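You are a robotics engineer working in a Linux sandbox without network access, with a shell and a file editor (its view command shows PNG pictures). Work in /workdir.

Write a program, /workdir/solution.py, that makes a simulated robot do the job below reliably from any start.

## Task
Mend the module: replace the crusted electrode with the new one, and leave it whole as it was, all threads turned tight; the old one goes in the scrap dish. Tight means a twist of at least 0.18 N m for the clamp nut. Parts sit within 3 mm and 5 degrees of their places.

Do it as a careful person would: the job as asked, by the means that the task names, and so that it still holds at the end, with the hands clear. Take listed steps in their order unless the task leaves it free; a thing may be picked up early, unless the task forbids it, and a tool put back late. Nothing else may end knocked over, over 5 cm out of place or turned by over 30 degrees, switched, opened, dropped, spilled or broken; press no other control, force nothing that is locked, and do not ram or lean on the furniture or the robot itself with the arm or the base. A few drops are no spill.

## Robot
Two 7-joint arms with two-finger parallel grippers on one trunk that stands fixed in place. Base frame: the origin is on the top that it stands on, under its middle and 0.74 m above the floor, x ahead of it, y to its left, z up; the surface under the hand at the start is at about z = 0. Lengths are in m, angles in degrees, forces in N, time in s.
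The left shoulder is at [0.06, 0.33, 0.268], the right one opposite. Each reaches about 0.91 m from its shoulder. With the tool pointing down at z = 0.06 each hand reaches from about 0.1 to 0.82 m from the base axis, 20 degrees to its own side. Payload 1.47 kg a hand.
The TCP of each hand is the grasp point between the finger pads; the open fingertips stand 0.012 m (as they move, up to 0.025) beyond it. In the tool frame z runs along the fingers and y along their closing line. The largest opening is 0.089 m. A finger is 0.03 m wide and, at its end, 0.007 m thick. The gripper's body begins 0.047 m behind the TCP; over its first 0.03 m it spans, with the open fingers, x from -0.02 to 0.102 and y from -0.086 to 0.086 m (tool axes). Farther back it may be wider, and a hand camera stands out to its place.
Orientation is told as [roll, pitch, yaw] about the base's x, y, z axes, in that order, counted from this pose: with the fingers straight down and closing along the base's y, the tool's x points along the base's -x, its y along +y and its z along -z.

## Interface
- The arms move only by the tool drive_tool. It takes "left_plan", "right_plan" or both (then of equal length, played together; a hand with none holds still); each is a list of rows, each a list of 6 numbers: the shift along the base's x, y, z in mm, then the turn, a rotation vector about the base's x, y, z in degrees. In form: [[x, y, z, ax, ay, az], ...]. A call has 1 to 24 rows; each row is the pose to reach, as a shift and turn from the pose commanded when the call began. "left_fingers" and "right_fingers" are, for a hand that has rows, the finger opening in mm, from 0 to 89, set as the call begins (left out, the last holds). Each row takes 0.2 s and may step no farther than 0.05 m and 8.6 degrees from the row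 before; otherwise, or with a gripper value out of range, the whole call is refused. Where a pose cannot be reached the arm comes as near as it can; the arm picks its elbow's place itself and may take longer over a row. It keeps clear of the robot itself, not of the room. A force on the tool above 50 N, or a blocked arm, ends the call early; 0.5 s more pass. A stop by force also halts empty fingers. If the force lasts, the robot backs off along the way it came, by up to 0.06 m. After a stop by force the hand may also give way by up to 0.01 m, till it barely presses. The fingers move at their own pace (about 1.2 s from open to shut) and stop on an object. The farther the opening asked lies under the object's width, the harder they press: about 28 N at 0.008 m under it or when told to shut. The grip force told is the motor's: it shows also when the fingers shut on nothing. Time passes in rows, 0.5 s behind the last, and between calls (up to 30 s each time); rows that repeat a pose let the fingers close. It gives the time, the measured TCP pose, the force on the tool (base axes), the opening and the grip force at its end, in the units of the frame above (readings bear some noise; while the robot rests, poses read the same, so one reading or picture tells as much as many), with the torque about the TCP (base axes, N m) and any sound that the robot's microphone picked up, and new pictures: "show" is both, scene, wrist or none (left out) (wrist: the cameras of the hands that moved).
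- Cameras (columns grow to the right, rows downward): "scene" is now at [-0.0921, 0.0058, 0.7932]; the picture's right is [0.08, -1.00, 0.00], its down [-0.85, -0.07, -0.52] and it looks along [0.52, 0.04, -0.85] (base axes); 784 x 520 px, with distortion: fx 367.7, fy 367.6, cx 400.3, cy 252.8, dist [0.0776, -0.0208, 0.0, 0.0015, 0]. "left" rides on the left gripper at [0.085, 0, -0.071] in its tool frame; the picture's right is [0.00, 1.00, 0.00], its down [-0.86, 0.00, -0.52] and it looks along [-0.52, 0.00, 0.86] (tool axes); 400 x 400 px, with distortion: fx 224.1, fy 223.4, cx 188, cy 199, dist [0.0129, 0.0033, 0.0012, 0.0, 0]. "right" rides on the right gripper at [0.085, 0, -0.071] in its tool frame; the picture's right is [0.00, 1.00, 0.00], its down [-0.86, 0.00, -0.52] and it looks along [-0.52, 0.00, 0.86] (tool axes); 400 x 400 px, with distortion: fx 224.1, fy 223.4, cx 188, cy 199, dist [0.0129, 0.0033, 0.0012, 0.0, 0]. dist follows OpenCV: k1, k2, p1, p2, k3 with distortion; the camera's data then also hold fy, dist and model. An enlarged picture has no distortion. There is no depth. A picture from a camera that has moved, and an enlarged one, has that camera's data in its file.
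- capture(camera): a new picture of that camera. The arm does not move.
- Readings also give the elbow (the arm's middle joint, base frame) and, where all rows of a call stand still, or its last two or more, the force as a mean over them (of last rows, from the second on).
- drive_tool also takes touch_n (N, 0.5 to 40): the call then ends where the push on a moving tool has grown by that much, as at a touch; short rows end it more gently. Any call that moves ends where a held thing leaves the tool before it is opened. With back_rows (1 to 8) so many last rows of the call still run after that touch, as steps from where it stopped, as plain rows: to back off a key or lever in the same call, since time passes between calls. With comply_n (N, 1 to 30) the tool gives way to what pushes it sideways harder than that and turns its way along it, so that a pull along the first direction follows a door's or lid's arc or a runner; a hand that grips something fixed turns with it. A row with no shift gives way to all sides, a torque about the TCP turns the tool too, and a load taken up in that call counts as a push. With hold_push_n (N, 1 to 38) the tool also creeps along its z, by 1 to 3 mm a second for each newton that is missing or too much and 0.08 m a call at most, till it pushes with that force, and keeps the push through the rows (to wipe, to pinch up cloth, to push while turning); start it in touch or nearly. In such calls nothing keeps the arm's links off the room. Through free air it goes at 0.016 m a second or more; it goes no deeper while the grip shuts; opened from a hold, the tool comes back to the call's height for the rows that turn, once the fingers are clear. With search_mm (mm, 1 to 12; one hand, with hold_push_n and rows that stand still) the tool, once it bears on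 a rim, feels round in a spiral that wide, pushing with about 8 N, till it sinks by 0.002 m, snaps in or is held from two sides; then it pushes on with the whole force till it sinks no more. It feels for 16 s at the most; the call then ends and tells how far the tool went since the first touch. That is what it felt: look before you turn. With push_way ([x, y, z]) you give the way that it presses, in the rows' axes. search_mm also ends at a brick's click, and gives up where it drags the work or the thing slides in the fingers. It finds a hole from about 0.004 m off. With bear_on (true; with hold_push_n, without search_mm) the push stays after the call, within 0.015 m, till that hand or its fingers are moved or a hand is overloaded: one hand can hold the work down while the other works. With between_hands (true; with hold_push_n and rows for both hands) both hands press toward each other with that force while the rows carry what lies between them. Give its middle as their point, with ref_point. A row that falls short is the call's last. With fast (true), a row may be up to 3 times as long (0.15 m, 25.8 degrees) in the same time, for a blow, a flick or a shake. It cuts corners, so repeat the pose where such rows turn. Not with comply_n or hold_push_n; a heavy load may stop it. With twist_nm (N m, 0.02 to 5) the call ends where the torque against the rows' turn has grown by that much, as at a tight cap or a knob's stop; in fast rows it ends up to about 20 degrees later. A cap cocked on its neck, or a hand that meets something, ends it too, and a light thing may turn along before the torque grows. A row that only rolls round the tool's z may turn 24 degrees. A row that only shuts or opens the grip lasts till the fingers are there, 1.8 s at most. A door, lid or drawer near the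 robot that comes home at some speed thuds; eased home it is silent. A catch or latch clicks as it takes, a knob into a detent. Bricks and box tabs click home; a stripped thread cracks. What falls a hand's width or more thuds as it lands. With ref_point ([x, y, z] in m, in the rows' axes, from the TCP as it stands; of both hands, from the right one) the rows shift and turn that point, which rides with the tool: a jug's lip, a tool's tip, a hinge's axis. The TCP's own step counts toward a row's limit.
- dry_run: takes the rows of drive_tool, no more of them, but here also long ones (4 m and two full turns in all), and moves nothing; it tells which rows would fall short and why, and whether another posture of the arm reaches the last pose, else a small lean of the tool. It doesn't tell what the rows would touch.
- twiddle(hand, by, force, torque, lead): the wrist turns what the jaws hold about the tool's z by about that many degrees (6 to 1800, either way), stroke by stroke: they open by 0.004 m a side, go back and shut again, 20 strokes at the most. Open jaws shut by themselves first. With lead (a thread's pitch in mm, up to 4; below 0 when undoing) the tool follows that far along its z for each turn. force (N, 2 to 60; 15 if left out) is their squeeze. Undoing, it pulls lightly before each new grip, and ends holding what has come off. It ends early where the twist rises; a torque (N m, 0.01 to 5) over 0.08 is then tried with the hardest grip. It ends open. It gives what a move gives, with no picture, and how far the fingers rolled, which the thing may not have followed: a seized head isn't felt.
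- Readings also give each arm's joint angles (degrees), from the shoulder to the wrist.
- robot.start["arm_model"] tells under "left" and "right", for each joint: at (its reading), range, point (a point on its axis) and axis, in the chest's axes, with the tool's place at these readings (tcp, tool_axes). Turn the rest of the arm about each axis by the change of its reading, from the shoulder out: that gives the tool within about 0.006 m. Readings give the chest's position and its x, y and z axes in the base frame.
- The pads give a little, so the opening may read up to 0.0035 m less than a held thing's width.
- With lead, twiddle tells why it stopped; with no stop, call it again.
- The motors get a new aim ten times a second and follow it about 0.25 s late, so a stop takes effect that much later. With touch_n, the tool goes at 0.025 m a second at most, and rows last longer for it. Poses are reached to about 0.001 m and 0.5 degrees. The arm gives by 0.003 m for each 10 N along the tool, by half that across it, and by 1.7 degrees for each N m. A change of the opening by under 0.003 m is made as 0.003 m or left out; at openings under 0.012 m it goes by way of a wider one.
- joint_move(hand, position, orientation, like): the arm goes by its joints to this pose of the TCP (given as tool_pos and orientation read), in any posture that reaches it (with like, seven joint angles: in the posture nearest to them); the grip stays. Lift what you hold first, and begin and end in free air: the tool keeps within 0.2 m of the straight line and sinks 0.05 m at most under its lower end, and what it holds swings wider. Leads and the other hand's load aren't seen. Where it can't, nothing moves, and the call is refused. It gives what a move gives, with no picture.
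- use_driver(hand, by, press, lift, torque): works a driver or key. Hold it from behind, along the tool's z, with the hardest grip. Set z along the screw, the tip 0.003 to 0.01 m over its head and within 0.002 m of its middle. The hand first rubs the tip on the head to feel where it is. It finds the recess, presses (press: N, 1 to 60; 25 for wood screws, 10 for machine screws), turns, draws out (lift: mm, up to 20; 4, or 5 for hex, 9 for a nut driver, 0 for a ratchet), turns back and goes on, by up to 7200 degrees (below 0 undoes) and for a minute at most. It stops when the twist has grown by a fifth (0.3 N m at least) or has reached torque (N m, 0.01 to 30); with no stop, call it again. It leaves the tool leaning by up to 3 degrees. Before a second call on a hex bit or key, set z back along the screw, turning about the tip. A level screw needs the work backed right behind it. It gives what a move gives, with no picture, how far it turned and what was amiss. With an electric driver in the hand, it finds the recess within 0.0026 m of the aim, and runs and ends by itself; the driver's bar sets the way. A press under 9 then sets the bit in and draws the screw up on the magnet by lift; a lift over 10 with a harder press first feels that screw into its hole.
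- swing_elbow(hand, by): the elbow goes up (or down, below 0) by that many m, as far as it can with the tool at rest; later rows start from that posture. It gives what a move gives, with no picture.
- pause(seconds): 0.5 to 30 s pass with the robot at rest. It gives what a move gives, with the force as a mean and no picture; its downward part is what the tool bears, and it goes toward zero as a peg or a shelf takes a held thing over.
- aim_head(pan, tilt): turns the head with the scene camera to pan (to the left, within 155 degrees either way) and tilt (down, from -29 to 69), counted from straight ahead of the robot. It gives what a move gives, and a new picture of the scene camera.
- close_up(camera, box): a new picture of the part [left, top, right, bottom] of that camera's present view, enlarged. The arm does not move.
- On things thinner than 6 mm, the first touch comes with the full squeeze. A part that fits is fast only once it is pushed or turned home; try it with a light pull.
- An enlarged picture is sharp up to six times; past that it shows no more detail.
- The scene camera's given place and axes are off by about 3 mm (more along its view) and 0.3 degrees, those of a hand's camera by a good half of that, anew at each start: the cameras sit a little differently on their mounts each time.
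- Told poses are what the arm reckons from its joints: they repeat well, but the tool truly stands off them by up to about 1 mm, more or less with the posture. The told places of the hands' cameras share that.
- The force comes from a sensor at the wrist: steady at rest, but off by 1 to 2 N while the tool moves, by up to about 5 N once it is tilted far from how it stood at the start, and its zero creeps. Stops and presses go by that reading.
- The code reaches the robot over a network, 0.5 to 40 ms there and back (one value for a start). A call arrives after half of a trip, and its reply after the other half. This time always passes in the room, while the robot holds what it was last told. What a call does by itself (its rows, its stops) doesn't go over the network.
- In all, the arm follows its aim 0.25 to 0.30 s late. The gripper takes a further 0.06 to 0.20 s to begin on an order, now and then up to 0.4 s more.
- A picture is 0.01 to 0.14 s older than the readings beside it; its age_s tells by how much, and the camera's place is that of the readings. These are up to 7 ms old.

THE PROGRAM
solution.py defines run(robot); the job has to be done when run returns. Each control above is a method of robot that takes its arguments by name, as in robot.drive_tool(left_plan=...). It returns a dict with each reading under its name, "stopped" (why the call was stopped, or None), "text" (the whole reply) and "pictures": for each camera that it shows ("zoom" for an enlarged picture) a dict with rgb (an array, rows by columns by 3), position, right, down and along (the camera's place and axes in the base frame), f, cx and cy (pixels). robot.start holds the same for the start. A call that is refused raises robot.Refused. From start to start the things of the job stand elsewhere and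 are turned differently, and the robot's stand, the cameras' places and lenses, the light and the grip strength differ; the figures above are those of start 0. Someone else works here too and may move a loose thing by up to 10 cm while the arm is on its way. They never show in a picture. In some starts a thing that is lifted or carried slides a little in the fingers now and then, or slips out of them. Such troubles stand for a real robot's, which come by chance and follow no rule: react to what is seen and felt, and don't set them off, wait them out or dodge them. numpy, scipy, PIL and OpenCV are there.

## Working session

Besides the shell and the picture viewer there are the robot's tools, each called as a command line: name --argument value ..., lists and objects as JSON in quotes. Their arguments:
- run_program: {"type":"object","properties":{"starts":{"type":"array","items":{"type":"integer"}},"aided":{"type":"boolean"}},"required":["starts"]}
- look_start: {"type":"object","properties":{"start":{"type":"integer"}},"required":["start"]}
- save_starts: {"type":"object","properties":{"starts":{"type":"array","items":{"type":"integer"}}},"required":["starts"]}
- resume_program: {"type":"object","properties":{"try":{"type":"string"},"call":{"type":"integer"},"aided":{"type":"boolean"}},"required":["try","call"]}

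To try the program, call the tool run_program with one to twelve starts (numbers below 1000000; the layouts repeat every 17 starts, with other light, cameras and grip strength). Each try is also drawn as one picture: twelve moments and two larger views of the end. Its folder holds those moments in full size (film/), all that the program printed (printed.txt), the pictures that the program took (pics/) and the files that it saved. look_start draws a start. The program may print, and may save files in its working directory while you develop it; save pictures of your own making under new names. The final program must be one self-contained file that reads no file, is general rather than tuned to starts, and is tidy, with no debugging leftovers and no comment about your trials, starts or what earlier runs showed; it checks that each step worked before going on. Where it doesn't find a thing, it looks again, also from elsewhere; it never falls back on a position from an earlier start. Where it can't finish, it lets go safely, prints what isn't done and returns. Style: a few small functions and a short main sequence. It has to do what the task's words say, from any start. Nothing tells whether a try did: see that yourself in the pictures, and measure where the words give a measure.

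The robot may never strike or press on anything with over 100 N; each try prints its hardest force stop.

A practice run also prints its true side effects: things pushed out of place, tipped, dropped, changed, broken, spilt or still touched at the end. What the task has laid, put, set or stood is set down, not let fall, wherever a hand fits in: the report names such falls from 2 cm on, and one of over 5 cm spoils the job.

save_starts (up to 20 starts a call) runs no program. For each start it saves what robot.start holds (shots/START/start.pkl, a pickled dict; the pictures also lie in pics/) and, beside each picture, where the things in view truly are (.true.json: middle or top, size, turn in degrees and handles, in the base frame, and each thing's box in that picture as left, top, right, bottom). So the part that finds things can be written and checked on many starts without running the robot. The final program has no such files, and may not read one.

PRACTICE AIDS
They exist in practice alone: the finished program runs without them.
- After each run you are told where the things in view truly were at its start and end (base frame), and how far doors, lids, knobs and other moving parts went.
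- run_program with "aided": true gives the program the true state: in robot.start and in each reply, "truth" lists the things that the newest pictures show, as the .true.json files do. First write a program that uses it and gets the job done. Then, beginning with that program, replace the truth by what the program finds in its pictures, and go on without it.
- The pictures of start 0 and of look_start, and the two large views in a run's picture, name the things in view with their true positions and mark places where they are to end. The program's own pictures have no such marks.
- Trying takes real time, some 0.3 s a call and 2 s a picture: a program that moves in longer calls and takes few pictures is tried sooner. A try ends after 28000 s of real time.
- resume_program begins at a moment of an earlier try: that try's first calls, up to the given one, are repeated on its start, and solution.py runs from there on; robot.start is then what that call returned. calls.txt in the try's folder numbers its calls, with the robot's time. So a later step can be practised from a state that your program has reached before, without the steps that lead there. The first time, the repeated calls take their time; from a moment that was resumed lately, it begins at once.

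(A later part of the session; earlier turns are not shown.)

```bash
cd /workdir; cat src/e_job.py | head -420
```

```text
# ---------------------------------------------------------------- finding things

SURE, FAIR, LIKELY = 0.8, 0.55, 0.45  # shares of an outline that must be found


def aim_head(bench, pan):
    return View(bench.robot.aim_head(pan=pan, tilt=62)["pictures"]["scene"])


def sightings(bench, views, part, rests, centre, radius):
    """Where a part may be, as (share, pose) with the best first, leaving out the places of the other things."""
    hits = [hit for view, rest in product(views, rests) for hit in find(view, bench.marks_of(part), rest, centre, radius)]
    distinct = []
    for share, pose in sorted(hits, key=lambda hit: -hit[0]):
        foreign = bench.map and part.seat is not None and bench.map.read(bench.map.foreign, pose[:3, 3])
        if share > LIKELY and not foreign and np.mean(bench.room_round(part, pose) < 0) < 0.45 and not any(
                matches(pose, other, 0.004, 10) or part.round and np.abs(pose - other)[:, 2:].max() < 0.004
                for _, other in distinct):
            distinct.append((share, pose))
    return distinct


def sweep(bench, part, ways, views=()):
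    """Sightings of a part on the whole bench: in the views given, then with the head and the hands turned."""
    def best_in(batch):
        hits = sightings(bench, batch, part, [part.resting(way) for way in ways], [*BenchMap.CENTRE, 0], 0.68)
        log("sweep", part.name, ["%.2f %.3f %.3f" % (s, *p[:2, 3]) for s, p in hits[:6]])  # DEV
        return hits[:4]

    yield from best_in(views)
    for pan in (0, 45, -45, 100, -100):
        for arm in bench.arms:
            with suppress(Blocked):
                travel(bench, arm, arm.within_reach(at(z=-0.04) @ arm.home @ at(yaw=pan)))
        yield from best_in([aim_head(bench, pan), *(arm.look() for arm in bench.arms)])
    raise Setback(f"the {part.name} is nowhere to be seen")


def relocate(part, pose):
    """Note a part's new pose; all parts look alike from both ends, so it keeps its direction."""
    part.pose = pose @ at(yaw=180 * (pose[:3, 0] @ part.pose[:3, 0] < 0))


def lose(part, why):
    """Note that a part has to be looked for; gives the setback to raise."""
    part.lost = True
    return Setback(f"the {part.name} {why}")


def locate(bench, arm, part, least=LIKELY):
    """Find a part again with the hand's camera, as someone may have moved it; gives the view if it shows it."""
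    view, part = arm.look(), bench.anchor(part)
    pose, (share,), _ = fit([view], bench.marks_of(part), part.pose, mount=arm.mount)
    log("locate", part.name, round(share, 2), change(part.pose, pose), against_truth(part, pose))  # DEV
    if share < SURE:
        hits = sightings(bench, [view], part, [at(*-part.pose[:2, 3]) @ part.pose], [*part.pose[:2, 3], 0], 0.13)
        if hits and hits[0][0] > max(share + 0.15, FAIR):
            share, pose = hits[0]
            log("   sighted", round(share, 2), change(part.pose, pose), against_truth(part, pose))  # DEV
    if share < (least if tilt_of(part.pose) < 5 else 0.25):
        return None
    relocate(part, pose)
    return view


def look_over(bench, arm, part, choose):
    """Hover over the tool pose that `choose` gives for a part, until the part is seen to stay put."""
    part = bench.anchor(part)
    for _ in range(5):
        before, goal = part.pose, choose()
        travel(bench, arm, hover(arm, goal))
        view = locate(bench, arm, part)
        if view is None:
            break
        if matches(before, part.pose, 0.02, 20):
            return view, part.pose @ np.linalg.inv(before) @ goal
    raise lose(part, "is not where it was")


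def look_at_module(bench):
    """Find the module with the worker's hand crosswise over it."""
    arm, spots = bench.worker, [at(z=0.19, yaw=yaw) @ DOWN @ at(-0.075) for yaw in (90, 270)]
    return look_over(bench, arm, bench.module, lambda: best_pose(
        bench, arm, [hover(arm, bench.module.pose @ spot) for spot in spots], [bench.module])[0])[0]


def lookout(arm, place):
    return at(*place[:2, 3], 0.22, arm.easy_yaw(place)) @ DOWN


def look_round(bench, arm, place):
    """Four views of a place from over it, with the wrist turned different ways."""
    place, views = arm.within_reach(lookout(arm, place)), []
    low, _, high = stroke_range(bench, arm, at(*place[:2, 3], 0.205))
    for z, yaw in zip((0.26, 0.205, 0.26, 0.205), np.linspace(low, high, 4)):
        pose = at(*place[:2, 3], z, yaw) @ DOWN
        options = [arm.within_reach(at(z=more) @ pose) for more in (0, 0.08, 0.16)]
        travel(bench, arm, best_pose(bench, arm, options, [], np.array([0, 0.015, 0.016]))[0])
        views.append(arm.look())
    return views


def is_over_module(bench, pose):
    return (np.abs((np.linalg.inv(bench.module.pose) @ pose)[:2, 3]) < [0.135, 0.07]).all()


def inspect(bench, part, place):
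    """Look round a place for a part that may lie there in any way; True if it is found."""
    def vantage(arm):
        ease = min(0.015, ease_at(bench, arm, lookout(arm, place), bench.obstacles(arm)))
        return ease - 0.1 * max(apart(arm.shoulder, place), 0.6) + 0.003 * (arm is bench.worker)

    def judge(guess, freedom, doubt):
        """How well the views show the part near a pose, which has to be supported and not inside another thing."""
        pose, shares, _ = fit(views, bench.marks_of(part), guess, freedom, arm.mount, WIDE)
        room, flat = bench.room_round(part, pose), freedom is ON_BENCH and apply(pose, part.corners)[:, 2].min() < 0.006
        return np.sort(shares)[1:].mean() - doubt - (np.mean(room < 0) > 0.6 or not flat and room.min() > 0.01), pose

    arm, module = max(bench.arms, key=vantage), bench.module.pose
    views, verdicts, searches = look_round(bench, arm, place), [(0, None)], [(part.ways, [*place[:2, 3], 0], 0.25)]
    near_seat = part.seat is not None and apart(place, module) < 0.22
    perches, least = ((UPRIGHT,), FAIR) if part in (bench.cover, bench.bar) else ((*part.ways, ASLANT), LIKELY)
    if near_seat:
        verdicts += [judge(module @ part.seat, ON_BENCH, -0.05)]
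        verdicts += [judge(at(*place[:2, 3], z, yaw_of(place)), TUMBLED, 0.1) for z in np.arange(0.045, place[2, 3], 0.01)]
        searches += [(perches, [*module[:2, 3], z], 0.13) for z in (0.1, 0.11, 0.062, 0.045)]
    for ways, centre, radius in searches:
        if max(score for score, _ in verdicts) < 0.68:
            for _, pose in sightings(bench, views, part, [part.resting(way) for way in ways], centre, radius)[:8]:
                verdicts += [judge(pose, ON_BENCH, 0)] + [judge(pose, TUMBLED, 0.1)] * (part.seat is not None)
    score, pose = max(verdicts, key=lambda verdict: verdict[0])
    show_verdicts(part, verdicts[1:], views)  # DEV
    if score > least:
        part.pose = bench.pose_of(part)
        part.seated = near_seat and tilt_of(pose) < 4 and matches(pose, module @ part.seat, 0.003, 360)
        relocate(part, pose)
    return score > least


def recover(bench, part):
    """Find a lost part: near where it was, or else wherever something looks like it."""
    tried, leads = [bench.pose_of(part)], sweep(bench, part, part.ways)
    while not inspect(bench, part, tried[-1]):
        tried.append(next(pose for _, pose in leads if all(apart(pose, place) > 0.08 for place in tried)))


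def survey(bench):
    """Raise the hands out of the way, find everything and choose the arm for the work."""
    def spot(part, least):
        part.pose = next(pose for share, pose in sweep(bench, part, [UPRIGHT], views) if share > least)

    for arm in bench.arms:
        arm.lift(0.43 - arm.pose[2, 3], 0.04)
    for arm in bench.arms:
        arm.swing(arm.rest)
    views = [aim_head(bench, 0), *(arm.look() for arm in bench.arms)]
    spot(bench.module, 0.65)
    bench.leaflet.pose = find_leaflet(views[0], bench.module.pose[:3, 3])
    spot(bench.dish, 0.5)
    spot(bench.new, 0.73)
    known = np.concatenate([bench.things(), bench.stands[bench.stands[:, 2] < 0.3], *(arm.at_home for arm in bench.arms)])
    bench.map = BenchMap(views[0], known, [bench.module.pose, bench.dish.pose, at(0.13, 0.13), at(0.13, -0.13)])
    bench.worker = max(bench.arms, key=lambda arm: merit(bench, arm))
    log("worker", bench.worker.side, np.round(bench.map.walls, 2).tolist())  # DEV


def calibrate(bench):
    """Learn how the worker's camera really sits, from several views of the module."""
    arm, module = bench.worker, bench.module
    views = look_round(bench, arm, module.pose)
    hits = sightings(bench, views[::2], module, [UPRIGHT], module.pose[:3, 3], 0.13)[:3]
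    pose, shares, correction = max((fit(views, bench.marks_of(module), start, mount=MOUNT, spans=WIDE)
                                    for _, start in [(0, module.pose), *hits]), key=lambda result: result[1].mean())
    log("calibrate", shares.round(2), change(np.eye(4), correction), against_truth(module, pose))  # DEV
    if shares.mean() < FAIR or shares.min() < 0.3:
        raise lose(module, "is not seen alike from all sides")
    module.pose, arm.correction, arm.mount = pose, correction, np.zeros(6)


def find_direction(bench):
    """The open module's ends differ only by the colours of the electrodes."""
    view, module = look_at_module(bench), bench.module
    shares = [fit([view], bench.marks_of(module), module.pose @ at(yaw=yaw))[1][0] for yaw in (0, 180)]
    log("direction", np.round(shares, 2))  # DEV
    if shares[1] > shares[0]:
        for electrode in (bench.old, bench.new, *bench.others):
            electrode.seat = at(-2 * electrode.seat[0, 3]) @ electrode.seat
    confirm(bench, bench.old, view)


def confirm(bench, part, view):
    """Make sure that a view shows a part where it is thought to be."""
    pose, (share,), _ = max((fit([view], marks, bench.pose_of(part)) for marks in (part.marks[:1], part.marks)),
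                            key=lambda result: result[1][0])
    log("confirm", part.name, round(share, 2), change(bench.pose_of(part), pose))  # DEV
    if share < LIKELY or apart(pose, bench.pose_of(part)) > 0.005:
        raise lose(part, "is not in its place")


def shows_collar(view, nut):
    """A nut's collar belongs underneath; on top it shows as a brass wall under the brass face."""
    wall = apply(fit([view], nut.marks[:1], nut.pose)[0], disc(0.0182, 0.0138))
    rgb = view.sample(view.project(wall[np.argsort(view.local(wall)[:, 2])[None, :3]]))
    log("collar", np.median(rgb @ YELLOW / (rgb.mean(2) + 0.1)).round(2))  # DEV
    return np.median(rgb @ YELLOW / (rgb.mean(2) + 0.1)) > 0.25


def is_scrapped(bench):
    """Look into the dish; True if the crusted electrode's red cap shows there."""
    arm, hold = dish_arm(bench), np.linalg.inv(grips(bench.old)[0])
    view, _ = look_over(bench, arm, bench.dish, lambda: over_dish(bench, arm, hold))
    rgb = view.sample(view.project(apply(bench.dish.pose, level_grid((0, 0), 0.04, 0.001, 0.025))))
    log("red in dish", np.mean(rgb @ RED > 0.6 * rgb.mean(2)))  # DEV
    if np.mean(rgb @ RED > 0.6 * rgb.mean(2)) < 0.008:
        return False
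    bench.old.pose = bench.dish.pose
    return True


# ---------------------------------------------------------------- taking and placing

def lower_to(arm, goal):
    """Go to a pose among things, slowly enough to stop at a touch."""
    if arm.move(goal, 0.005, touch_n=6) or not matches(arm.pose, goal, 0.004, 5):
        arm.mishaps.append(goal)
        raise Setback(f"the {arm.side} hand touched something on its way down")


def close_on(arm, part, squeeze=0.012):
    """Shut the fingers on a part and make sure that it is between them."""
    hold = np.linalg.inv(arm.pose) @ part.pose
    width = part.width(hold)
    askew = width if part.round else np.ptp(apply(hold, part.knob)[:, 1])
    arm.fingers(width - squeeze)
    log("gap", part.name, arm.read("finger_gap"), arm.read("grasp_force"), arm.read("contact_force"))  # DEV
    if not width - 0.0035 < arm.read("finger_gap") < askew + 0.002:
        part.lost = not part.seated
        raise Setback(f"the fingers missed the {part.name}")


def see_hold(arm, freedom=SLIDING):
    """Note how the held part lies in the fingers."""
    spans = WIDE if freedom is SLIDING else WIDE[3:]
    pose, (share,), _ = fit([arm.look()], arm.load.marks, arm.pose @ arm.hold, freedom, spans=spans)
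    log("hold", arm.load.name, round(share, 2), change(arm.hold, np.linalg.inv(arm.pose) @ pose), held(arm))  # DEV
    hold = np.linalg.inv(arm.pose) @ pose
    if share > 0.3 and abs(apply(hold, arm.load.knob.mean(0))[1]) < 0.002:
        arm.hold = hold


def back_off(arm):
    arm.fingers(min(0.089, arm.read("finger_gap") + 0.012))
    rise(arm)


def let_go(arm, place):
    arm.load.pose, arm.load = place, None
    back_off(arm)


def push(arm):
    """The force with which the hand bears down; below 0 for a pull."""
    return arm.read("contact_force")[2]


def pick_up(arm, part):
    """With the fingers shut on a part: see how it lies in them, and draw it off its place."""
    arm.load, arm.hold = part, hold_of(part, part.pose, arm.pose)
    see_hold(arm, ON_BENCH)
    height = 0.026 if part.seated else 0.008
    arm.lift(height, 0.004)
    log("lifted", arm.read("contact_force"))  # DEV
    if push(arm) < -9:
        arm.lift(-height, 0.004)
        let_go(arm, part.pose)
        raise lose(part, "does not come off")
    part.seated = part.lost = False


def take(bench, arm, part, any_way=False):
    _, tool = look_over(bench, arm, part, lambda: best_grip(bench, arm, part, any_way)[0])
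    grip, back = np.linalg.inv(bench.pose_of(part)) @ tool, at(z=-0.04)
    log("take", part.name, arm.side, "lean %.0f tilt %.0f" % (tilt_of(tool @ DOWN), tilt_of(bench.pose_of(part))))  # DEV
    if ease_at(bench, arm, tool, bench.obstacles(arm, [part, bench.module])) < -0.02:
        raise lose(part, "is out of reach")
    arm.fingers(part.width(np.linalg.inv(grip)) + (0.02 if any_way else 0.03))
    lower_to(arm, tool @ back)
    if not locate(bench, arm, part) or apart(tool, bench.pose_of(part) @ grip) > 0.015:
        raise Setback(f"the {part.name} has moved")
    part.pose = bench.pose_of(part)
    arm.move(part.pose @ grip @ back)
    lower_to(arm, part.pose @ grip)
    arm.settle(part.pose @ grip)
    if part.round and tilt_of(part.pose) < 5 and shows_collar(arm.look(), part):
        part.pose = part.pose @ at(z=0.016) @ UPSIDE_DOWN
        raise Setback("the nut is upside down")
    close_on(arm, part)
    pick_up(arm, part)


def set_down(bench, arm, place):
    """Carry what the hand holds to a place, lower it until it stands, and let go."""
    goal = place @ np.linalg.inv(arm.hold)
    carry(bench, arm, goal)
    arm.move(at(z=0.012) @ goal, 0.005, touch_n=4)
    touched = arm.move(at(z=-0.02) @ goal, 0.002, touch_n=3)
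    log("set_down", arm.load.name, bool(touched), change(goal, arm.pose), place[:3, 3].round(3), round(tilt_of(place)))  # DEV
    if not touched or arm.pose[2, 3] > goal[2, 3] + 0.018:
        bench.map.rule_out(place)
        raise Setback(f"the {arm.load.name} finds no rest there")
    let_go(arm, place)


def park(bench, arm, taker):
    set_down(bench, arm, free_place(bench, arm, taker, arm.load, arm.hold)[0])


def relay(bench, part, taker):
    """Move a part, with the hand that can best take it, to a free place where the taker can have it."""
    if part.seated:
        arm = bench.worker
        (unscrew if part.round else take)(bench, arm, part)
    else:
        arm = max(bench.arms, key=lambda each: best_grip(bench, each, part, True)[1] + 0.003 * (each is taker))
        take(bench, arm, part, any_way=True)
    park(bench, arm, taker)


def topple(bench, arm, part):
    """Push a long part over that stands on its narrow side, where no grip can right it."""
    over = at(*apply(part.pose, part.knob.mean(0))[:2], 0.036, np.degrees(np.arctan2(*part.pose[1::-1, 0])))
    tool = best_pose(bench, arm, [over @ at(yaw=yaw) @ DOWN for yaw in (0, 180)], [part])[0]
    arm.fingers(0.045)
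    travel(bench, arm, hover(arm, tool))
    part.lost = True
    lower_to(arm, tool)
    arm.move(tool @ at(y=0.03), 0.004, touch_n=4)
    raise Setback(f"the {part.name} stood on its side")


def make_handy(bench, arm, part):
    """See to it that a part stands upright where an arm can easily take it from above."""
    for _ in range(5):
        if arm is bench.worker if part.seated else tilt_of(part.pose) < 5 and best_grip(bench, arm, part)[1] > EASY:
            return
        if not righting_grips(part, bench.pose_of(part)):
            topple(bench, arm, part)
        neighbour = hindrance(bench, arm, part)
        relay(bench, neighbour or part, bench.worker if neighbour else arm)
    raise Setback(f"the {part.name} cannot be stood within reach")


def rock(arm, radius):
    """Press lightly while circling and swaying, so that a held part finds its way in."""
    phase = np.arange(1, 25) * np.pi / 24
    circle = radius * np.sin(phase)[:, None] * np.c_[np.cos(6 * phase), np.sin(6 * phase)]
    arm.drive(np.c_[circle, np.zeros((24, 3)), 400 * radius * np.sin(4 * phase)], hold_push_n=4)


def feel_round(arm, radius):
    arm.drive(np.zeros((3, 6)), hold_push_n=5, search_mm=1000 * radius)


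def hook_on(arm, place):
    """Bring one end of the cover down over the module's plate first, then level it."""
    goal, tilted = (pose @ np.linalg.inv(arm.hold) for pose in (place, place @ at(0.0012, pitch=1.5)))
    if not arm.move(at(z=0.014) @ tilted, 0.005, touch_n=4):
        arm.move(at(z=-0.003) @ tilted, 0.002, touch_n=3)
    sway = np.outer(0.0015 * np.sin(np.arange(1, 13) * np.pi / 6), place[:3, 1])
    arm.drive(np.c_[sway, np.zeros((12, 3))], hold_push_n=4)
    arm.shift(difference(tilted, goal) * [1, 1, 0, 1, 1, 1], 0.0005, 0.2, hold_push_n=4)


def press_home(arm):
    """Push the held cover down, harder and harder, until it snaps in."""
    steps = 0
    while "snap" not in arm.heard and push(arm) < 40 and steps < 20:
        arm.lift(-0.002, 0.001)
        steps += 1
    log("pressed", steps, arm.read("contact_force"), arm.heard)  # DEV
    arm.lift(0.002 * steps, 0.004)
    if "snap" not in arm.heard:
        raise Setback("the cover does not snap in")


def is_down(arm, place):
    """Whether the held part has come down to a place; it may have slid in the fingers on the way."""
    def height():
        return (arm.pose @ arm.hold - place)[2, 3]

    if height() > 0.002:
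        see_hold(arm)
    log("is_down", arm.load.name, change(place, arm.pose @ arm.hold), arm.read("contact_force"))  # DEV
    return height() < 0.002


def insert(bench, arm, part, entry):
    """Put the held part into the module; it begins to go in at `entry` over where it comes to rest."""
    turns = range(0, 360, 30) if part.round else (0, 180) if part is bench.new else (0,)
    goals = [bench.module.pose @ part.seat @ at(yaw=yaw) @ np.linalg.inv(arm.hold) for yaw in turns]
    place = best_pose(bench, arm, goals, [bench.module])[0] @ arm.hold
    carry(bench, arm, place @ np.linalg.inv(arm.hold))
    see_hold(arm)
    goal = place @ np.linalg.inv(arm.hold)
    if part is bench.cover:
        lower_to(arm, at(z=0.03) @ goal)
        hook_on(arm, place)
    else:
        lower_to(arm, at(z=entry + 0.008) @ goal)
        arm.settle(at(z=entry + 0.006) @ goal)
        arm.move(at(z=-0.005) @ goal, 0.002, touch_n=3)
    remedies = [(rock, 0.0012), (rock, 0.002), (rock, 0.0028)]
    remedies.insert(0 if part in (bench.new, bench.bar) else 3, (feel_round, 0.003))
    while not is_down(arm, place):
        if not remedies:
            raise Setback(f"the {part.name} does not go in")
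        remedy, radius = remedies.pop(0)
        remedy(arm, radius)
    if part is bench.cover:
        press_home(arm)
```

```bash
cd /workdir; sed -n 420,640p src/e_job.py
```

```text
        press_home(arm)
    part.seated = True
    let_go(arm, place)


# ---------------------------------------------------------------- the nuts

AJAR, SOFT, HARD = 0.0356, 0.006, 0.018  # the fingers' opening between strokes; squeezes under a nut's width


def stroke_start(bench, nut, yaw):
    return grips(nut, at(*bench.pose_of(nut)[:3, 3], yaw))[0]


def straddle(bench, arm, nut, sense):
    """Bring the open fingers round a nut, the wrist's axis on its stud, ready to turn it.

    `sense` is 1 for undoing and -1 for doing up. Gives the yaw at which a stroke begins, and its angle.
    """
    arm.fingers(AJAR + 0.022)
    look_at_module(bench)
    yaws = stroke_range(bench, arm, stroke_start(bench, nut, 0))[::sense]
    if np.ptp(yaws) < 50:
        raise Setback("there is no room to turn the nut")
    nut.pose, above = bench.pose_of(nut), at(z=0.024) @ stroke_start(bench, nut, yaws[1])
    travel(bench, arm, hover(arm, above))
    lower_to(arm, above)
    views = [arm.look()]
    arm.spin(yaws[0] - yaws[1])
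    seen, shares, _ = fit(views + [arm.look()], nut.marks[:1], nut.pose, ON_BENCH + [0, 0, 0.003, 0, 0, 0])
    log("straddle", np.round(yaws), shares.round(2), change(nut.pose, seen))  # DEV
    if shares.mean() < LIKELY:
        raise lose(nut, "is not on its stud")
    bench.module.pose = at(*(seen - nut.pose)[:2, 3]) @ bench.module.pose
    nut.seat[2, 3] = np.clip(seen[2, 3], NUT_DOWN, NUT_FREE)
    arm.fingers(AJAR)
    lower_to(arm, stroke_start(bench, nut, yaws[0]))
    arm.settle(stroke_start(bench, nut, yaws[0]))
    return yaws[0], yaws[2] - yaws[0]


def turn_nut(arm, nut, stroke, squeeze, pull=0.0, **options):
    """Grip a nut and turn it through a stroke, following its thread; gives the angle that it went."""
    def height_after(angle):
        return np.clip(nut.seat[2, 3] + PITCH * angle / 360, NUT_DOWN, NUT_FREE)

    close_on(arm, nut, squeeze)
    yaw, climb = yaw_of(arm.pose), 0 if "hold_push_n" in options else height_after(stroke) - nut.seat[2, 3]
    stopped = arm.spin(stroke, climb + pull, **options)
    angle = stroke / 2 + wrap(yaw_of(arm.pose) - yaw - stroke / 2)
    nut.seat[2, 3] = height_after(angle)
    log("stroke", round(angle), "%.1f" % (1000 * (nut.seat[2, 3] - NUT_DOWN)), arm.read("contact_force"), twist(arm), stopped and stopped[:40])  # DEV
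    return angle, stopped


def wind_back(bench, arm, nut, yaw, stroke):
    """Let go of a nut and return to the beginning of the stroke."""
    arm.fingers(AJAR)
    arm.spin(-stroke / 2 - wrap(yaw_of(arm.pose) - yaw - stroke / 2))
    if not matches(arm.pose, stroke_start(bench, nut, yaw), 0.0009, 5):
        arm.settle(stroke_start(bench, nut, yaw))


def unscrew(bench, arm, nut):
    """Turn a nut off its stud, stroke by stroke, and lift it."""
    yaw, stroke = straddle(bench, arm, nut, 1)
    for count in range(int(3600 / stroke)):
        at_top = nut.seat[2, 3] >= NUT_FREE
        turn_nut(arm, nut, stroke, HARD if at_top or not count else SOFT, pull=0.002 * at_top)
        if at_top:
            arm.lift(0.002, 0.001)
            log("tug", count, arm.read("contact_force"))  # DEV
            if push(arm) > -3:
                nut.pose = arm.pose @ np.linalg.inv(grips(nut)[0])
                return pick_up(arm, nut)
        wind_back(bench, arm, nut, yaw, stroke)
    raise Setback("the nut does not come off")


def twist(arm):
    return arm.read("wrist_torque")[2]


def tighten(arm, nut):
    """Turn a nut that seems to be down a little at a time; True once it is tight."""
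    rest = twist(arm)
    close_on(arm, nut, HARD)
    for _ in range(25):
        arm.spin(-2)
        if twist(arm) - rest > TIGHT:
            log("tight", _, twist(arm), rest, arm.read("contact_force"))  # DEV
            return True
    return False


def screw_down(bench, arm, nut):
    """Turn a nut that sits on its stud down to the bar, and tighten it."""
    yaw, stroke = straddle(bench, arm, nut, -1)
    turned, expected, balks = 0, 360 * (nut.seat[2, 3] - NUT_DOWN) / PITCH, 0
    while turned < expected + 1100 and balks < 3:
        angle, stopped = turn_nut(arm, nut, stroke, SOFT, twist_nm=0.1, **({"hold_push_n": 3} if turned < 300 else {}))
        turned, balks = turned - angle, balks + 1 if angle > -30 else 0
        wind_back(bench, arm, nut, yaw, stroke)
        if stopped and turned > expected - 700:
            log("down", turned, expected)  # DEV
            if tighten(arm, nut):
                nut.seat[2, 3] = NUT_DOWN
                arm.fingers(AJAR)
                return rise(arm)
            wind_back(bench, arm, nut, yaw, stroke)
    raise lose(nut, "does not run down its thread")


# ---------------------------------------------------------------- the job

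def take_off(bench, part):
    if part.seated:
        relay(bench, part, bench.worker)


def scrap(bench, part):
    """Stand a part in the scrap dish."""
    if is_scrapped(bench):
        return
    arm = dish_arm(bench)
    make_handy(bench, arm, part)
    take(bench, arm, part)
    carry(bench, arm, over_dish(bench, arm, arm.hold))
    if not locate(bench, arm, bench.dish, 0.3):
        raise lose(bench.dish, "is not where it was")
    set_down(bench, arm, over_dish(bench, arm, arm.hold) @ arm.hold)
    if not is_scrapped(bench):
        raise lose(part, "is not in the dish")


def put_on(bench, part, entry):
    if not part.seated:
        make_handy(bench, bench.worker, part)
        look_at_module(bench)
        take(bench, bench.worker, part)
        insert(bench, bench.worker, part, entry)
    confirm(bench, part, look_at_module(bench))


def fasten(bench, nut):
    put_on(bench, nut, 0.005)
    screw_down(bench, bench.worker, nut)


def withdraw(bench):
    for arm in bench.arms:
        travel(bench, arm, arm.home)


def regroup(bench):
    """Get the hands empty and clear; find what has been lost, and stand it on the bench."""
    for arm in bench.arms:
        if arm.load:
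            park(bench, arm, arm)
        elif arm.is_low:
            back_off(arm)
    for part in bench.parts:
        if part.lost and not (part is bench.old and is_scrapped(bench)):
            recover(bench, part)
            if part.seat is not None and is_over_module(bench, bench.pose_of(part)):
                relay(bench, part, bench.worker)
        part.lost = False


def attempt(bench, step, *arguments):
    """Do a step; after a setback, regroup and try it again."""
    for tries_left in range(11, -1, -1):
        try:
            regroup(bench)
            return step(bench, *arguments)
        except Setback as setback:
            log("SETBACK", setback)  # DEV
            if not tries_left:
                raise


def give_up(bench):
    """Put down what is held, right where it is, and draw the hands back."""
    for arm in bench.arms:
        with suppress(Setback):
            if arm.load:
                arm.lift(-0.3, 0.005, touch_n=3)
                arm.load = None
            back_off(arm)
    with suppress(Setback):
        withdraw(bench)


def run(robot):
    bench = Bench(robot)
    watch(bench)  # DEV
    steps = [("find the parts", survey),
             ("measure the module", calibrate),
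             ("take the cover off", take_off, bench.cover),
             *(("take a nut off", take_off, nut) for nut in bench.nuts),
             ("take the bar off", take_off, bench.bar),
             ("find the crusted electrode", find_direction),
             ("scrap the crusted electrode", scrap, bench.old),
             ("fit the new electrode", put_on, bench.new, 0.022),
             ("put the bar on", put_on, bench.bar, 0.023),
             *(("screw a nut tight", fasten, nut) for nut in bench.nuts),
             ("put the cover on", put_on, bench.cover, 0.008),
             ("draw the hands back", withdraw)]
    for done, (name, *step) in enumerate(steps):
        log("==", name)  # DEV
        try:
            attempt(bench, *step)
        except Setback as setback:
            give_up(bench)
            print(f"Stopped because {setback}. Not done:", ", ".join(step[0] for step in steps[done:]))
            return
```

```bash
cd /workdir; cat src/d_plan.py
```

```text
# ---------------------------------------------------------------- the bench, and planning on it

TRUNK = np.array([[-0.01, 0, z, 0.055 if z < 0.1 else 0.04] for z in np.arange(0.03, 0.6, 0.04)])
ROOMY = 0.03  # a clearance past which more does not matter
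EASY = 0.008  # one that is enough for taking a part
HEADROOM = 0.014  # under what is carried
MOST_LEAN = 62  # of the tool


class Bench:
    """The robot's arms and all that is known of the things before them."""

    def __init__(self, robot):
        self.robot, self.readings = robot, dict(robot.start)
        self.arms = [Arm(robot, side, self.readings) for side in ("left", "right")]
        self.module, self.cover, self.bar, self.dish = make_module(), make_cover(), make_bar(), make_dish()
        self.nuts = [make_nut(x) for x in STUDS]
        self.old = make_electrode("crusted electrode", -0.028, RED, BROWN)
        self.new = make_electrode("new electrode", -0.028, RED, seated=False)
        self.others = [make_electrode("electrode", x, cap) for x, cap in ((-0.056, YELLOW), (0, GREEN), (0.028, BLUE))]
        self.leaflet = make_leaflet()
        self.parts = [self.module, self.dish, self.leaflet, self.cover, *self.nuts, self.bar, self.old, self.new]
        bases = [[*arm.shoulder[:2, 3], z, 0.068] for arm in self.arms for z in (0.03, 0.08, 0.13)]
        self.stands = np.r_[TRUNK, bases]
        self.map, self.worker = None, None

    def other(self, arm):
        return self.arms[1 - self.arms.index(arm)]

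    def pose_of(self, part):
        return self.module.pose @ part.seat if part.seated else part.pose

    def anchor(self, part):
        """What has to be found to know where a part is."""
        return self.module if part.seated else part

    def marks_of(self, part):
        """What a camera sees of a part; of the module, also of what shows of the parts in it."""
        if part is not self.module:
            return part.marks
        shown = [inner for inner in (self.cover, *self.nuts) if inner.seated]
        if len(shown) < 2:
            shown += [self.bar] if self.bar.seated else self.others
        return part.marks + [(apply(inner.seat, inner.marks[0][0]), inner.marks[0][1]) for inner in shown]

    def things(self, ignore=()):
        """Balls that fill the things on the bench. What is in the module is ignored with it."""
        ignore = [*ignore, *(arm.load for arm in self.arms)]
        present = [part for part in self.parts
                   if self.anchor(part).pose is not None and part not in ignore and self.anchor(part) not in ignore]
        return np.concatenate([np.zeros((0, 4))] + [moved(self.pose_of(part), part.shape) for part in present])

    def gaps_to_module(self, points, but):
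        """How far some points lie outside the module and what is seated in it, but for one part."""
        inside = [apply(part.seat, part.corners) for part in self.parts + self.others if part.seated and part is not but]
        local = apply(np.linalg.inv(self.module.pose), points)
        beyond = [np.maximum(solid.min(0) - local, local - solid.max(0)) for solid in MODULE_SOLIDS + inside]
        return np.linalg.norm(np.maximum(beyond, 0), axis=2).min(0)

    def room_round(self, part, pose):
        """How far each ball of a part at a pose lies from the other things; below 0 if it is in one."""
        points, taken = apply(pose, part.shape[:, :3]), self.things([part, self.module])
        gaps = (cdist(points, taken[:, :3]) - taken[:, 3]).min(1, initial=1) - 0.004
        return gaps if part is self.module else np.minimum(gaps, self.gaps_to_module(points, part) - 0.001)

    def obstacles(self, arm, ignore=()):
        return np.r_[self.things(ignore), self.stands, self.other(arm).at_home]

    def clearance(self, arm, joints, obstacles):
        body = arm.body(joints)
        to_things = (cdist(body[:, :3], obstacles[:, :3]) - obstacles[:, 3]).min(1)
        gaps = np.minimum(to_things, self.map.to_wall(body) if self.map else 1) - body[:, 3]
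        return min(gaps.min(), 3 * bottom_of(body[:10 + len(PALM)]), ROOMY)

    def ease(self, arm, joints, obstacles):
        """How good a posture is: its clearance, less if the joints are near their ends."""
        return -1.0 if joints is None else min(self.clearance(arm, joints, obstacles), 0.002 * arm.slack(joints))


def hover(arm, pose):
    """A pose over the given one at which the hand and its load are clear of the loose parts."""
    return arm.within_reach(at(z=max(0, CLEAR_Z - bottom_of(arm.hand(pose)))) @ pose)


def rise(arm):
    """Draw the hand up, straight at first, until it is clear of the loose parts."""
    if arm.is_low:
        arm.lift(0.025, 0.008)
        arm.move(hover(arm, arm.pose), 0.015)


def risk_of(bench, arm, postures, obstacles):
    """How near an arm comes to things on its way through some postures: 0 if all is roomy, over 5 at a touch."""
    gaps = np.array([bench.clearance(arm, joints, obstacles) for start, end in zip(postures, postures[1:])
                     for joints in np.linspace(start, end, int(np.abs(end - start).max() / 6) + 4)[1:]])
    return ((1 - gaps / ROOMY) ** 3).mean() + 5 * max(0, 1 - gaps.min() / 0.015) ** 2


def plan_route(bench, arm, goal):
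    """The risk and the postures of a way to a pose: straight, else higher up, else with a detour."""
    def consider(postures, effort):
        routes.append((risk_of(bench, arm, postures, obstacles) + effort, postures))
        return min(routes, key=lambda route: route[0])

    obstacles, end, routes = bench.obstacles(arm), arm.solve(goal), []
    risk, route = consider([arm.joints, end], 0)
    for tried, height in enumerate((0.26, 0.32, 0.38, 0.44, 0.5), 1):
        if risk > 0.05 * tried:
            ups = [at(z=height - pose[2, 3]) @ pose for pose in (arm.pose, goal) if pose[2, 3] < height - 0.01]
            risk, route = consider([arm.joints, *(arm.solve(arm.within_reach(up)) for up in ups), end], 0.03 * tried)
    for swerve in np.random.default_rng(len(arm.mishaps)).normal(0, 25, (80, 7)):
        leg = np.abs(np.diff(route, axis=0)).sum(1).argmax() + 1
        via = (route[leg - 1] + route[leg]) / 2 + swerve
        if risk > 6 and arm.slack(via) > 5:
            risk, route = consider([*route[:leg], via, *route[leg:]], 0.5 * len(route))
    len(routes) > 1 and log("travel", arm.side, [round(r, 2) for r, _ in routes[:6]], len(routes), round(risk, 2), len(route))  # DEV
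    return risk, route


def travel(bench, arm, goal):
    """Go through free air to a pose, with the other arm out of the way."""
    other = bench.other(arm)
    if not matches(other.pose, other.home, 0.01, 5) and goal is not arm.home:
        travel(bench, other, other.home)
    risk, route = plan_route(bench, arm, goal)
    try:
        if risk > 25 and goal is not arm.home:
            raise Blocked(f"the {arm.side} arm finds no clear way")
        for joints in route[1:]:
            arm.swing(joints)
    except Blocked:
        arm.mishaps.append(goal)
        raise


def rise_needed(shape, obstacles):
    """How far some balls have to rise to pass over the bench and the obstacles."""
    over = (shape[:, 3:] + obstacles[:, 3] + HEADROOM) ** 2 - cdist(shape[:, :2], obstacles[:, :2], "sqeuclidean")
    rises = (obstacles[:, 2] + np.sqrt(np.abs(over)) - shape[:, 2:3])[over > 0]
    return rises.max(initial=HEADROOM - bottom_of(shape))


def low_way(bench, arm, goal):
    """Tool poses that lead to just over a goal, low over what is on the way; None if the arm cannot follow them."""
    obstacles, joints, end = bench.obstacles(arm), arm.joints, arm.solve(goal)
    if end is None:
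        return None
    count = int(max(np.abs(end - joints).max() / 4, apart(arm.pose, goal) / 0.008)) + 2
    track = [arm.pose] + [arm.linkage(between)[2] for between in np.linspace(joints, end, count)[1:]]
    heights = [pose[2, 3] + rise_needed(arm.hand(pose), obstacles[obstacles[:, 2] < 0.3]) for pose in track]
    way = [at(z=height - pose[2, 3]) @ pose for pose, height in zip(track, ndimage.maximum_filter1d(heights, 3))]
    for pose in way:
        joints = arm.solve(pose, joints)
        if bench.ease(arm, joints, obstacles) < 0.006:
            return None
    return None if arm.solve(goal, joints) is None else way


def carry(bench, arm, goal):
    """Take what the hand holds to a point over a tool pose, and no higher than is needed."""
    way = low_way(bench, arm, goal)
    log("carry", arm.load.name, way and "%d up to %.3f, ends %.3f over" % (len(way), max(p[2, 3] for p in way), way[-1][2, 3] - goal[2, 3]))  # DEV
    if way:
        with suppress(Blocked):
            return arm.follow(way)
        log("carry blocked", arm.readings["stopped"], arm.joints, arm.readings["text"][:300])  # DEV
    rise(arm)
    travel(bench, arm, hover(arm, goal))


def clear_of(tool, floor):
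    """A tool pose, raised until the fingertips are clear of a level floor."""
    return at(z=max(0, floor - apply(tool, box(0.03, 0.04, FINGERTIP, FINGERTIP))[:, 2].min())) @ tool


def grips(part, pose=at(), any_way=False):
    """Tool poses at which the fingers can take a part at a pose: from over its top, or in any way."""
    yaws = range(0, 360, 30 if part.round else 90 if any_way else 180)
    pitches = [0, 180] + [sign * pitch for sign in (1, -1) for pitch in (20, 33, 45, 60, 90, 120, 135, 150)]
    skews = (0, 15, -15) if any_way and "electrode" in part.name and pose[2, 3] < 0.02 else (0,)
    tools = []
    for yaw, pitch, skew in product(yaws, pitches if any_way else [0], skews):
        grip = at(*part.knob.mean(0), yaw + skew, pitch) @ DOWN @ at(z=0.015 - FINGERTIP)
        tool = clear_of(pose @ clear_of(grip, part.knob[:, 2].min()), 0.001)
        if tilt_of(tool @ DOWN) < MOST_LEAN and abs(tool[2, 1]) < 0.45 and part.width(np.linalg.inv(grip)) < 0.06:
            tools.append(tool)
    return tools


def cramped_grips(bench, part, tools):
    """Of some grips on a loose part, those for which the module leaves room, shifted as little as that takes."""
    for tool in tools:
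        half, level = part.width(np.linalg.inv(tool) @ part.pose) / 2, np.cross(tool[:3, 1], [0, 0, 1])
        finger = balls(box(0.032, 0.018, -0.02, FINGERTIP), 0.002) + [0, half + 0.011, 0, 0]
        hand, length = np.r_[finger, finger * [1, -1, 1, 1], FINGERS[:2], PALM, WRIST], np.ptp(apply(part.pose, part.knob) @ level)
        for aside, up in product(sorted(np.linspace(-0.48, 0.48, 11), key=abs), (0, 0.006)):
            shifted = at(*aside * length * level[:2], up) @ tool
            if (bench.gaps_to_module(apply(shifted, hand[:, :3]), part) > hand[:, 3]).all():
                yield shifted
                break


def hold_of(part, pose, tool):
    """How a part at a pose comes to lie in the tool's frame when the fingers shut on it."""
    hold = np.linalg.inv(tool) @ pose
    across, middle = hold[1, :3] * [1, 1, 0], apply(hold, part.knob.mean(0))
    turn = np.cross(hold[:3, :3] @ (across if part.round else across.round()), [0, 1, 0])
    return frame(middle * [1, 0, 1], Rotation.from_rotvec(turn).as_matrix()) @ at(*-middle) @ hold


def landing(part, hold):
    """The most upright pose, on the origin, in which a part can be set down from a hold."""
    held = DOWN @ hold
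    lean = np.degrees(np.arctan2(held[0, 2], held[2, 2]))
    rests = [part.resting(at(yaw=-yaw_of(held)) @ at(pitch=tilt - lean) @ held) for tilt in (0, 90, -90, 180)]
    tools = [rest @ np.linalg.inv(hold) for rest in rests]
    return rests[np.argmax([tilt_of(tool @ DOWN) < MOST_LEAN + 3 and bottom_of(moved(tool, PALM)) > 0.005 for tool in tools])]


def righting_grips(part, pose):
    """The grips for a part at a pose from which it can be set down most upright."""
    tools = grips(part, pose, any_way=tilt_of(pose) > 5)
    tilts = np.round([tilt_of(landing(part, hold_of(part, pose, tool))) for tool in tools], -1)
    return [tool for tool, tilt in zip(tools, tilts) if tilt == tilts.min()]


def ease_at(bench, arm, pose, obstacles):
    """How well an arm can come down to a tool pose; less where it has failed before."""
    joints = arm.solve(pose)
    ease = bench.ease(arm, joints, obstacles)
    if ease > -0.02:
        try:
            above = arm.solve(hover(arm, pose))
        except Setback:
            return -1.0
        ease = min(ease, *(bench.clearance(arm, between, obstacles) for between in (above, (above + joints) / 2)),
                   *(0.01 + bench.clearance(arm, between, TRUNK) / 2 for between in np.linspace(above, arm.rest, 7)[1:4]))
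    return ease - 0.012 * sum(matches(pose, failed, 0.2, 25) and apart(pose, failed) < 0.06 for failed in arm.mishaps)


def best_pose(bench, arm, poses, ignore, drawbacks=0):
    """Of some tool poses, the easiest for an arm (the least turn decides among equals), and its ease."""
    obstacles = bench.obstacles(arm, ignore)
    eases = np.array([ease_at(bench, arm, pose, obstacles) for pose in poses])
    eases = np.minimum(eases, 3 * eases) - drawbacks
    turns = np.array([abs(wrap(yaw_of(pose) - yaw_of(arm.pose))) for pose in poses])
    best = np.argmax(eases - 1e-5 * turns)
    return poses[best], eases[best]


def best_grip(bench, arm, part, any_way=False):
    """The best tool pose for taking a part, and its ease: one that leans little and suits what comes next."""
    pose, seat = bench.pose_of(part), bench.module.pose @ part.seat
    tools = grips(part, pose, any_way)
    if not tools:
        raise Setback(f"the {part.name} lies so that it cannot be taken")
    by_module = any_way and bench.gaps_to_module(apply(pose, part.corners), part).min() < 0.03
    cramped = list(cramped_grips(bench, part, tools)) if by_module else []
    tools = cramped or tools
    holds = [hold_of(part, pose, tool) for tool in tools]
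    drawbacks = 1e-4 * np.array([tilt_of(tool @ DOWN) + 2 * np.linalg.norm(difference(pose, tool @ hold)[3:])
                                 + 3 * tilt_of(landing(part, hold)) + 1000 * np.linalg.norm(apply(hold, part.knob.mean(0)))
                                 for tool, hold in zip(tools, holds)])
    if part in (bench.cover, bench.bar) and not any_way:
        obstacles = bench.obstacles(arm, [part, bench.module])
        drawbacks -= [min(0.015, ease_at(bench, arm, seat @ np.linalg.inv(hold), obstacles)) for hold in holds]
    in_module = apart(pose, seat) < 0.015 and pose[2, 3] > 0.03
    return best_pose(bench, arm, tools, [part, bench.module] if in_module or cramped else [part], drawbacks - drawbacks.min())


def hindrance(bench, arm, part):
    """A loose neighbour that alone keeps an arm from taking a part; None if there is none."""
    def is_easy(*without):
        return best_pose(bench, arm, righting_grips(part, part.pose), [part, *without])[1] > EASY

    neighbours = [other for other in bench.parts if other.seat is not None and not other.seated]
    return None if part.seated or is_easy() else next(filter(is_easy, neighbours), None)


def stroke_range(bench, arm, place):
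    """Tool yaws (low, middle, high) through which the hand can turn at a place; it sets out from the middle."""
    obstacles = bench.obstacles(arm, [bench.module])

    def farthest(middle, step, least):
        joints, reached = None, middle
        for yaw in middle + step * np.arange(14):
            joints = arm.solve(at(*place[:3, 3], yaw) @ DOWN, joints)
            if bench.ease(arm, joints, obstacles) < least:
                break
            reached = yaw
        return reached

    for least in (0.018, 0.01, 0.003):
        ranges = [(farthest(middle, -10, least), middle, farthest(middle, 10, least))
                  for middle in arm.easy_yaw(place) + np.array([0, 50, -50, 100, -100])]
        widest = max(ranges, key=lambda yaws: round(yaws[2] - yaws[0]))
        if widest[2] - widest[0] > 100:
            break
    return widest


def ease_in_dish(bench, arm):
    return best_pose(bench, arm, grips(bench.old, bench.dish.pose) + grips(bench.old, bench.dish.pose @ at(yaw=90)), [bench.dish])[1]


def dish_arm(bench):
    return max(bench.arms, key=lambda arm: ease_in_dish(bench, arm) + 0.025 * (arm is bench.worker))


def over_dish(bench, arm, hold):
    """The best tool pose for standing what is held in the dish."""
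    spots = [at(x, 0, 0.004, yaw) for x in (0, 0.012, -0.012) for yaw in range(0, 360, 45)]
    return best_pose(bench, arm, [bench.dish.pose @ spot @ np.linalg.inv(hold) for spot in spots], [bench.dish])[0]


def merit(bench, arm):
    """How well an arm is placed for the work on the module, and for the ways to and from it."""
    work = min(best_grip(bench, arm, part)[1] for part in (bench.cover, *bench.nuts))
    if work < 0.005:
        return work - 1
    strokes = [np.ptp(stroke_range(bench, arm, grips(nut, bench.pose_of(nut))[0])) for nut in bench.nuts]
    errands = sum(ease > EASY for ease in (best_grip(bench, arm, bench.new)[1], ease_in_dish(bench, arm)))
    _, way = free_place(bench, arm, arm, bench.cover, np.linalg.inv(grips(bench.cover)[0]))
    return min(work, 0.02) + 5e-5 * min(strokes) + 0.004 * errands - 0.025 * way


def free_place(bench, arm, taker, part, hold):
    """A bare place where an arm can set a part down and the taker can have it again, and the cost of going there."""
    points = level_grid(arm.shoulder[:2, 3], 0.66, 0.02).reshape(-1, 3)
    points = points[(bench.map.read(bench.map.bare, points) > 0.02) & (points[:, 0] > 0.05)]
    yaws, rest = np.repeat(np.arange(0, 360, 20), len(points)), landing(part, hold)
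    points, tool = np.tile(points, (18, 1)), rest @ np.linalg.inv(hold)
    length, width, height = np.ptp(apply(rest, part.corners), axis=0)
    along = np.c_[np.cos(np.radians(yaws)), np.sin(np.radians(yaws)), 0 * yaws]
    spine = points + np.linspace(-0.5, 0.5, 7)[:, None, None] * (length - width) * along
    things, elbow_room = bench.things()[:, :3], apply(bench.pose_of(bench.new), disc(1.7 * height, 0))
    bare, inland, spare = (bench.map.read(layer, spine).min(0) - width / 2 for layer in (
        bench.map.bare, bench.map.inland, bench.map.distance_to(np.r_[things, elbow_room])))
    way, turn = np.linspace(points, bench.module.pose[:3, 3], 12), np.abs(wrap(yaws + yaw_of(tool) - yaw_of(arm.pose)))
    behind = bench.map.read(bench.map.distance_to(things[things[:, 2] > CLEAR_Z]), way).min(0) < 0.04
    cost = np.linalg.norm(way[0] - way[-1], axis=1) + 4e-4 * turn + 0.3 * behind + np.maximum(0.2 - inland, 0)
    order, obstacles, next_grips = np.argsort(cost), bench.obstacles(arm), righting_grips(part, rest)
    for care, limit in ((1, 0.35), (0.7, 0.5), (0.7, np.inf), (0.4, np.inf), (0.2, np.inf)):
        fits = (cost < limit) & (bare > care * 0.03) & (spare > care * (0.05 + 0.5 * height))
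        for index in order[fits[order]]:
            spot = at(*points[index], yaws[index])
            if (all(0.22 + 0.1 * care < apart(spot, each.shoulder) < 0.68 for each in (arm, taker))
                    and ease_at(bench, arm, spot @ tool, obstacles) > care * 0.028
                    and best_pose(bench, taker, spot @ np.array(next_grips), [part])[1] > care * 0.028):
                return spot @ rest, cost[index]
    raise Setback(f"there is no room to set the {part.name} down")
```

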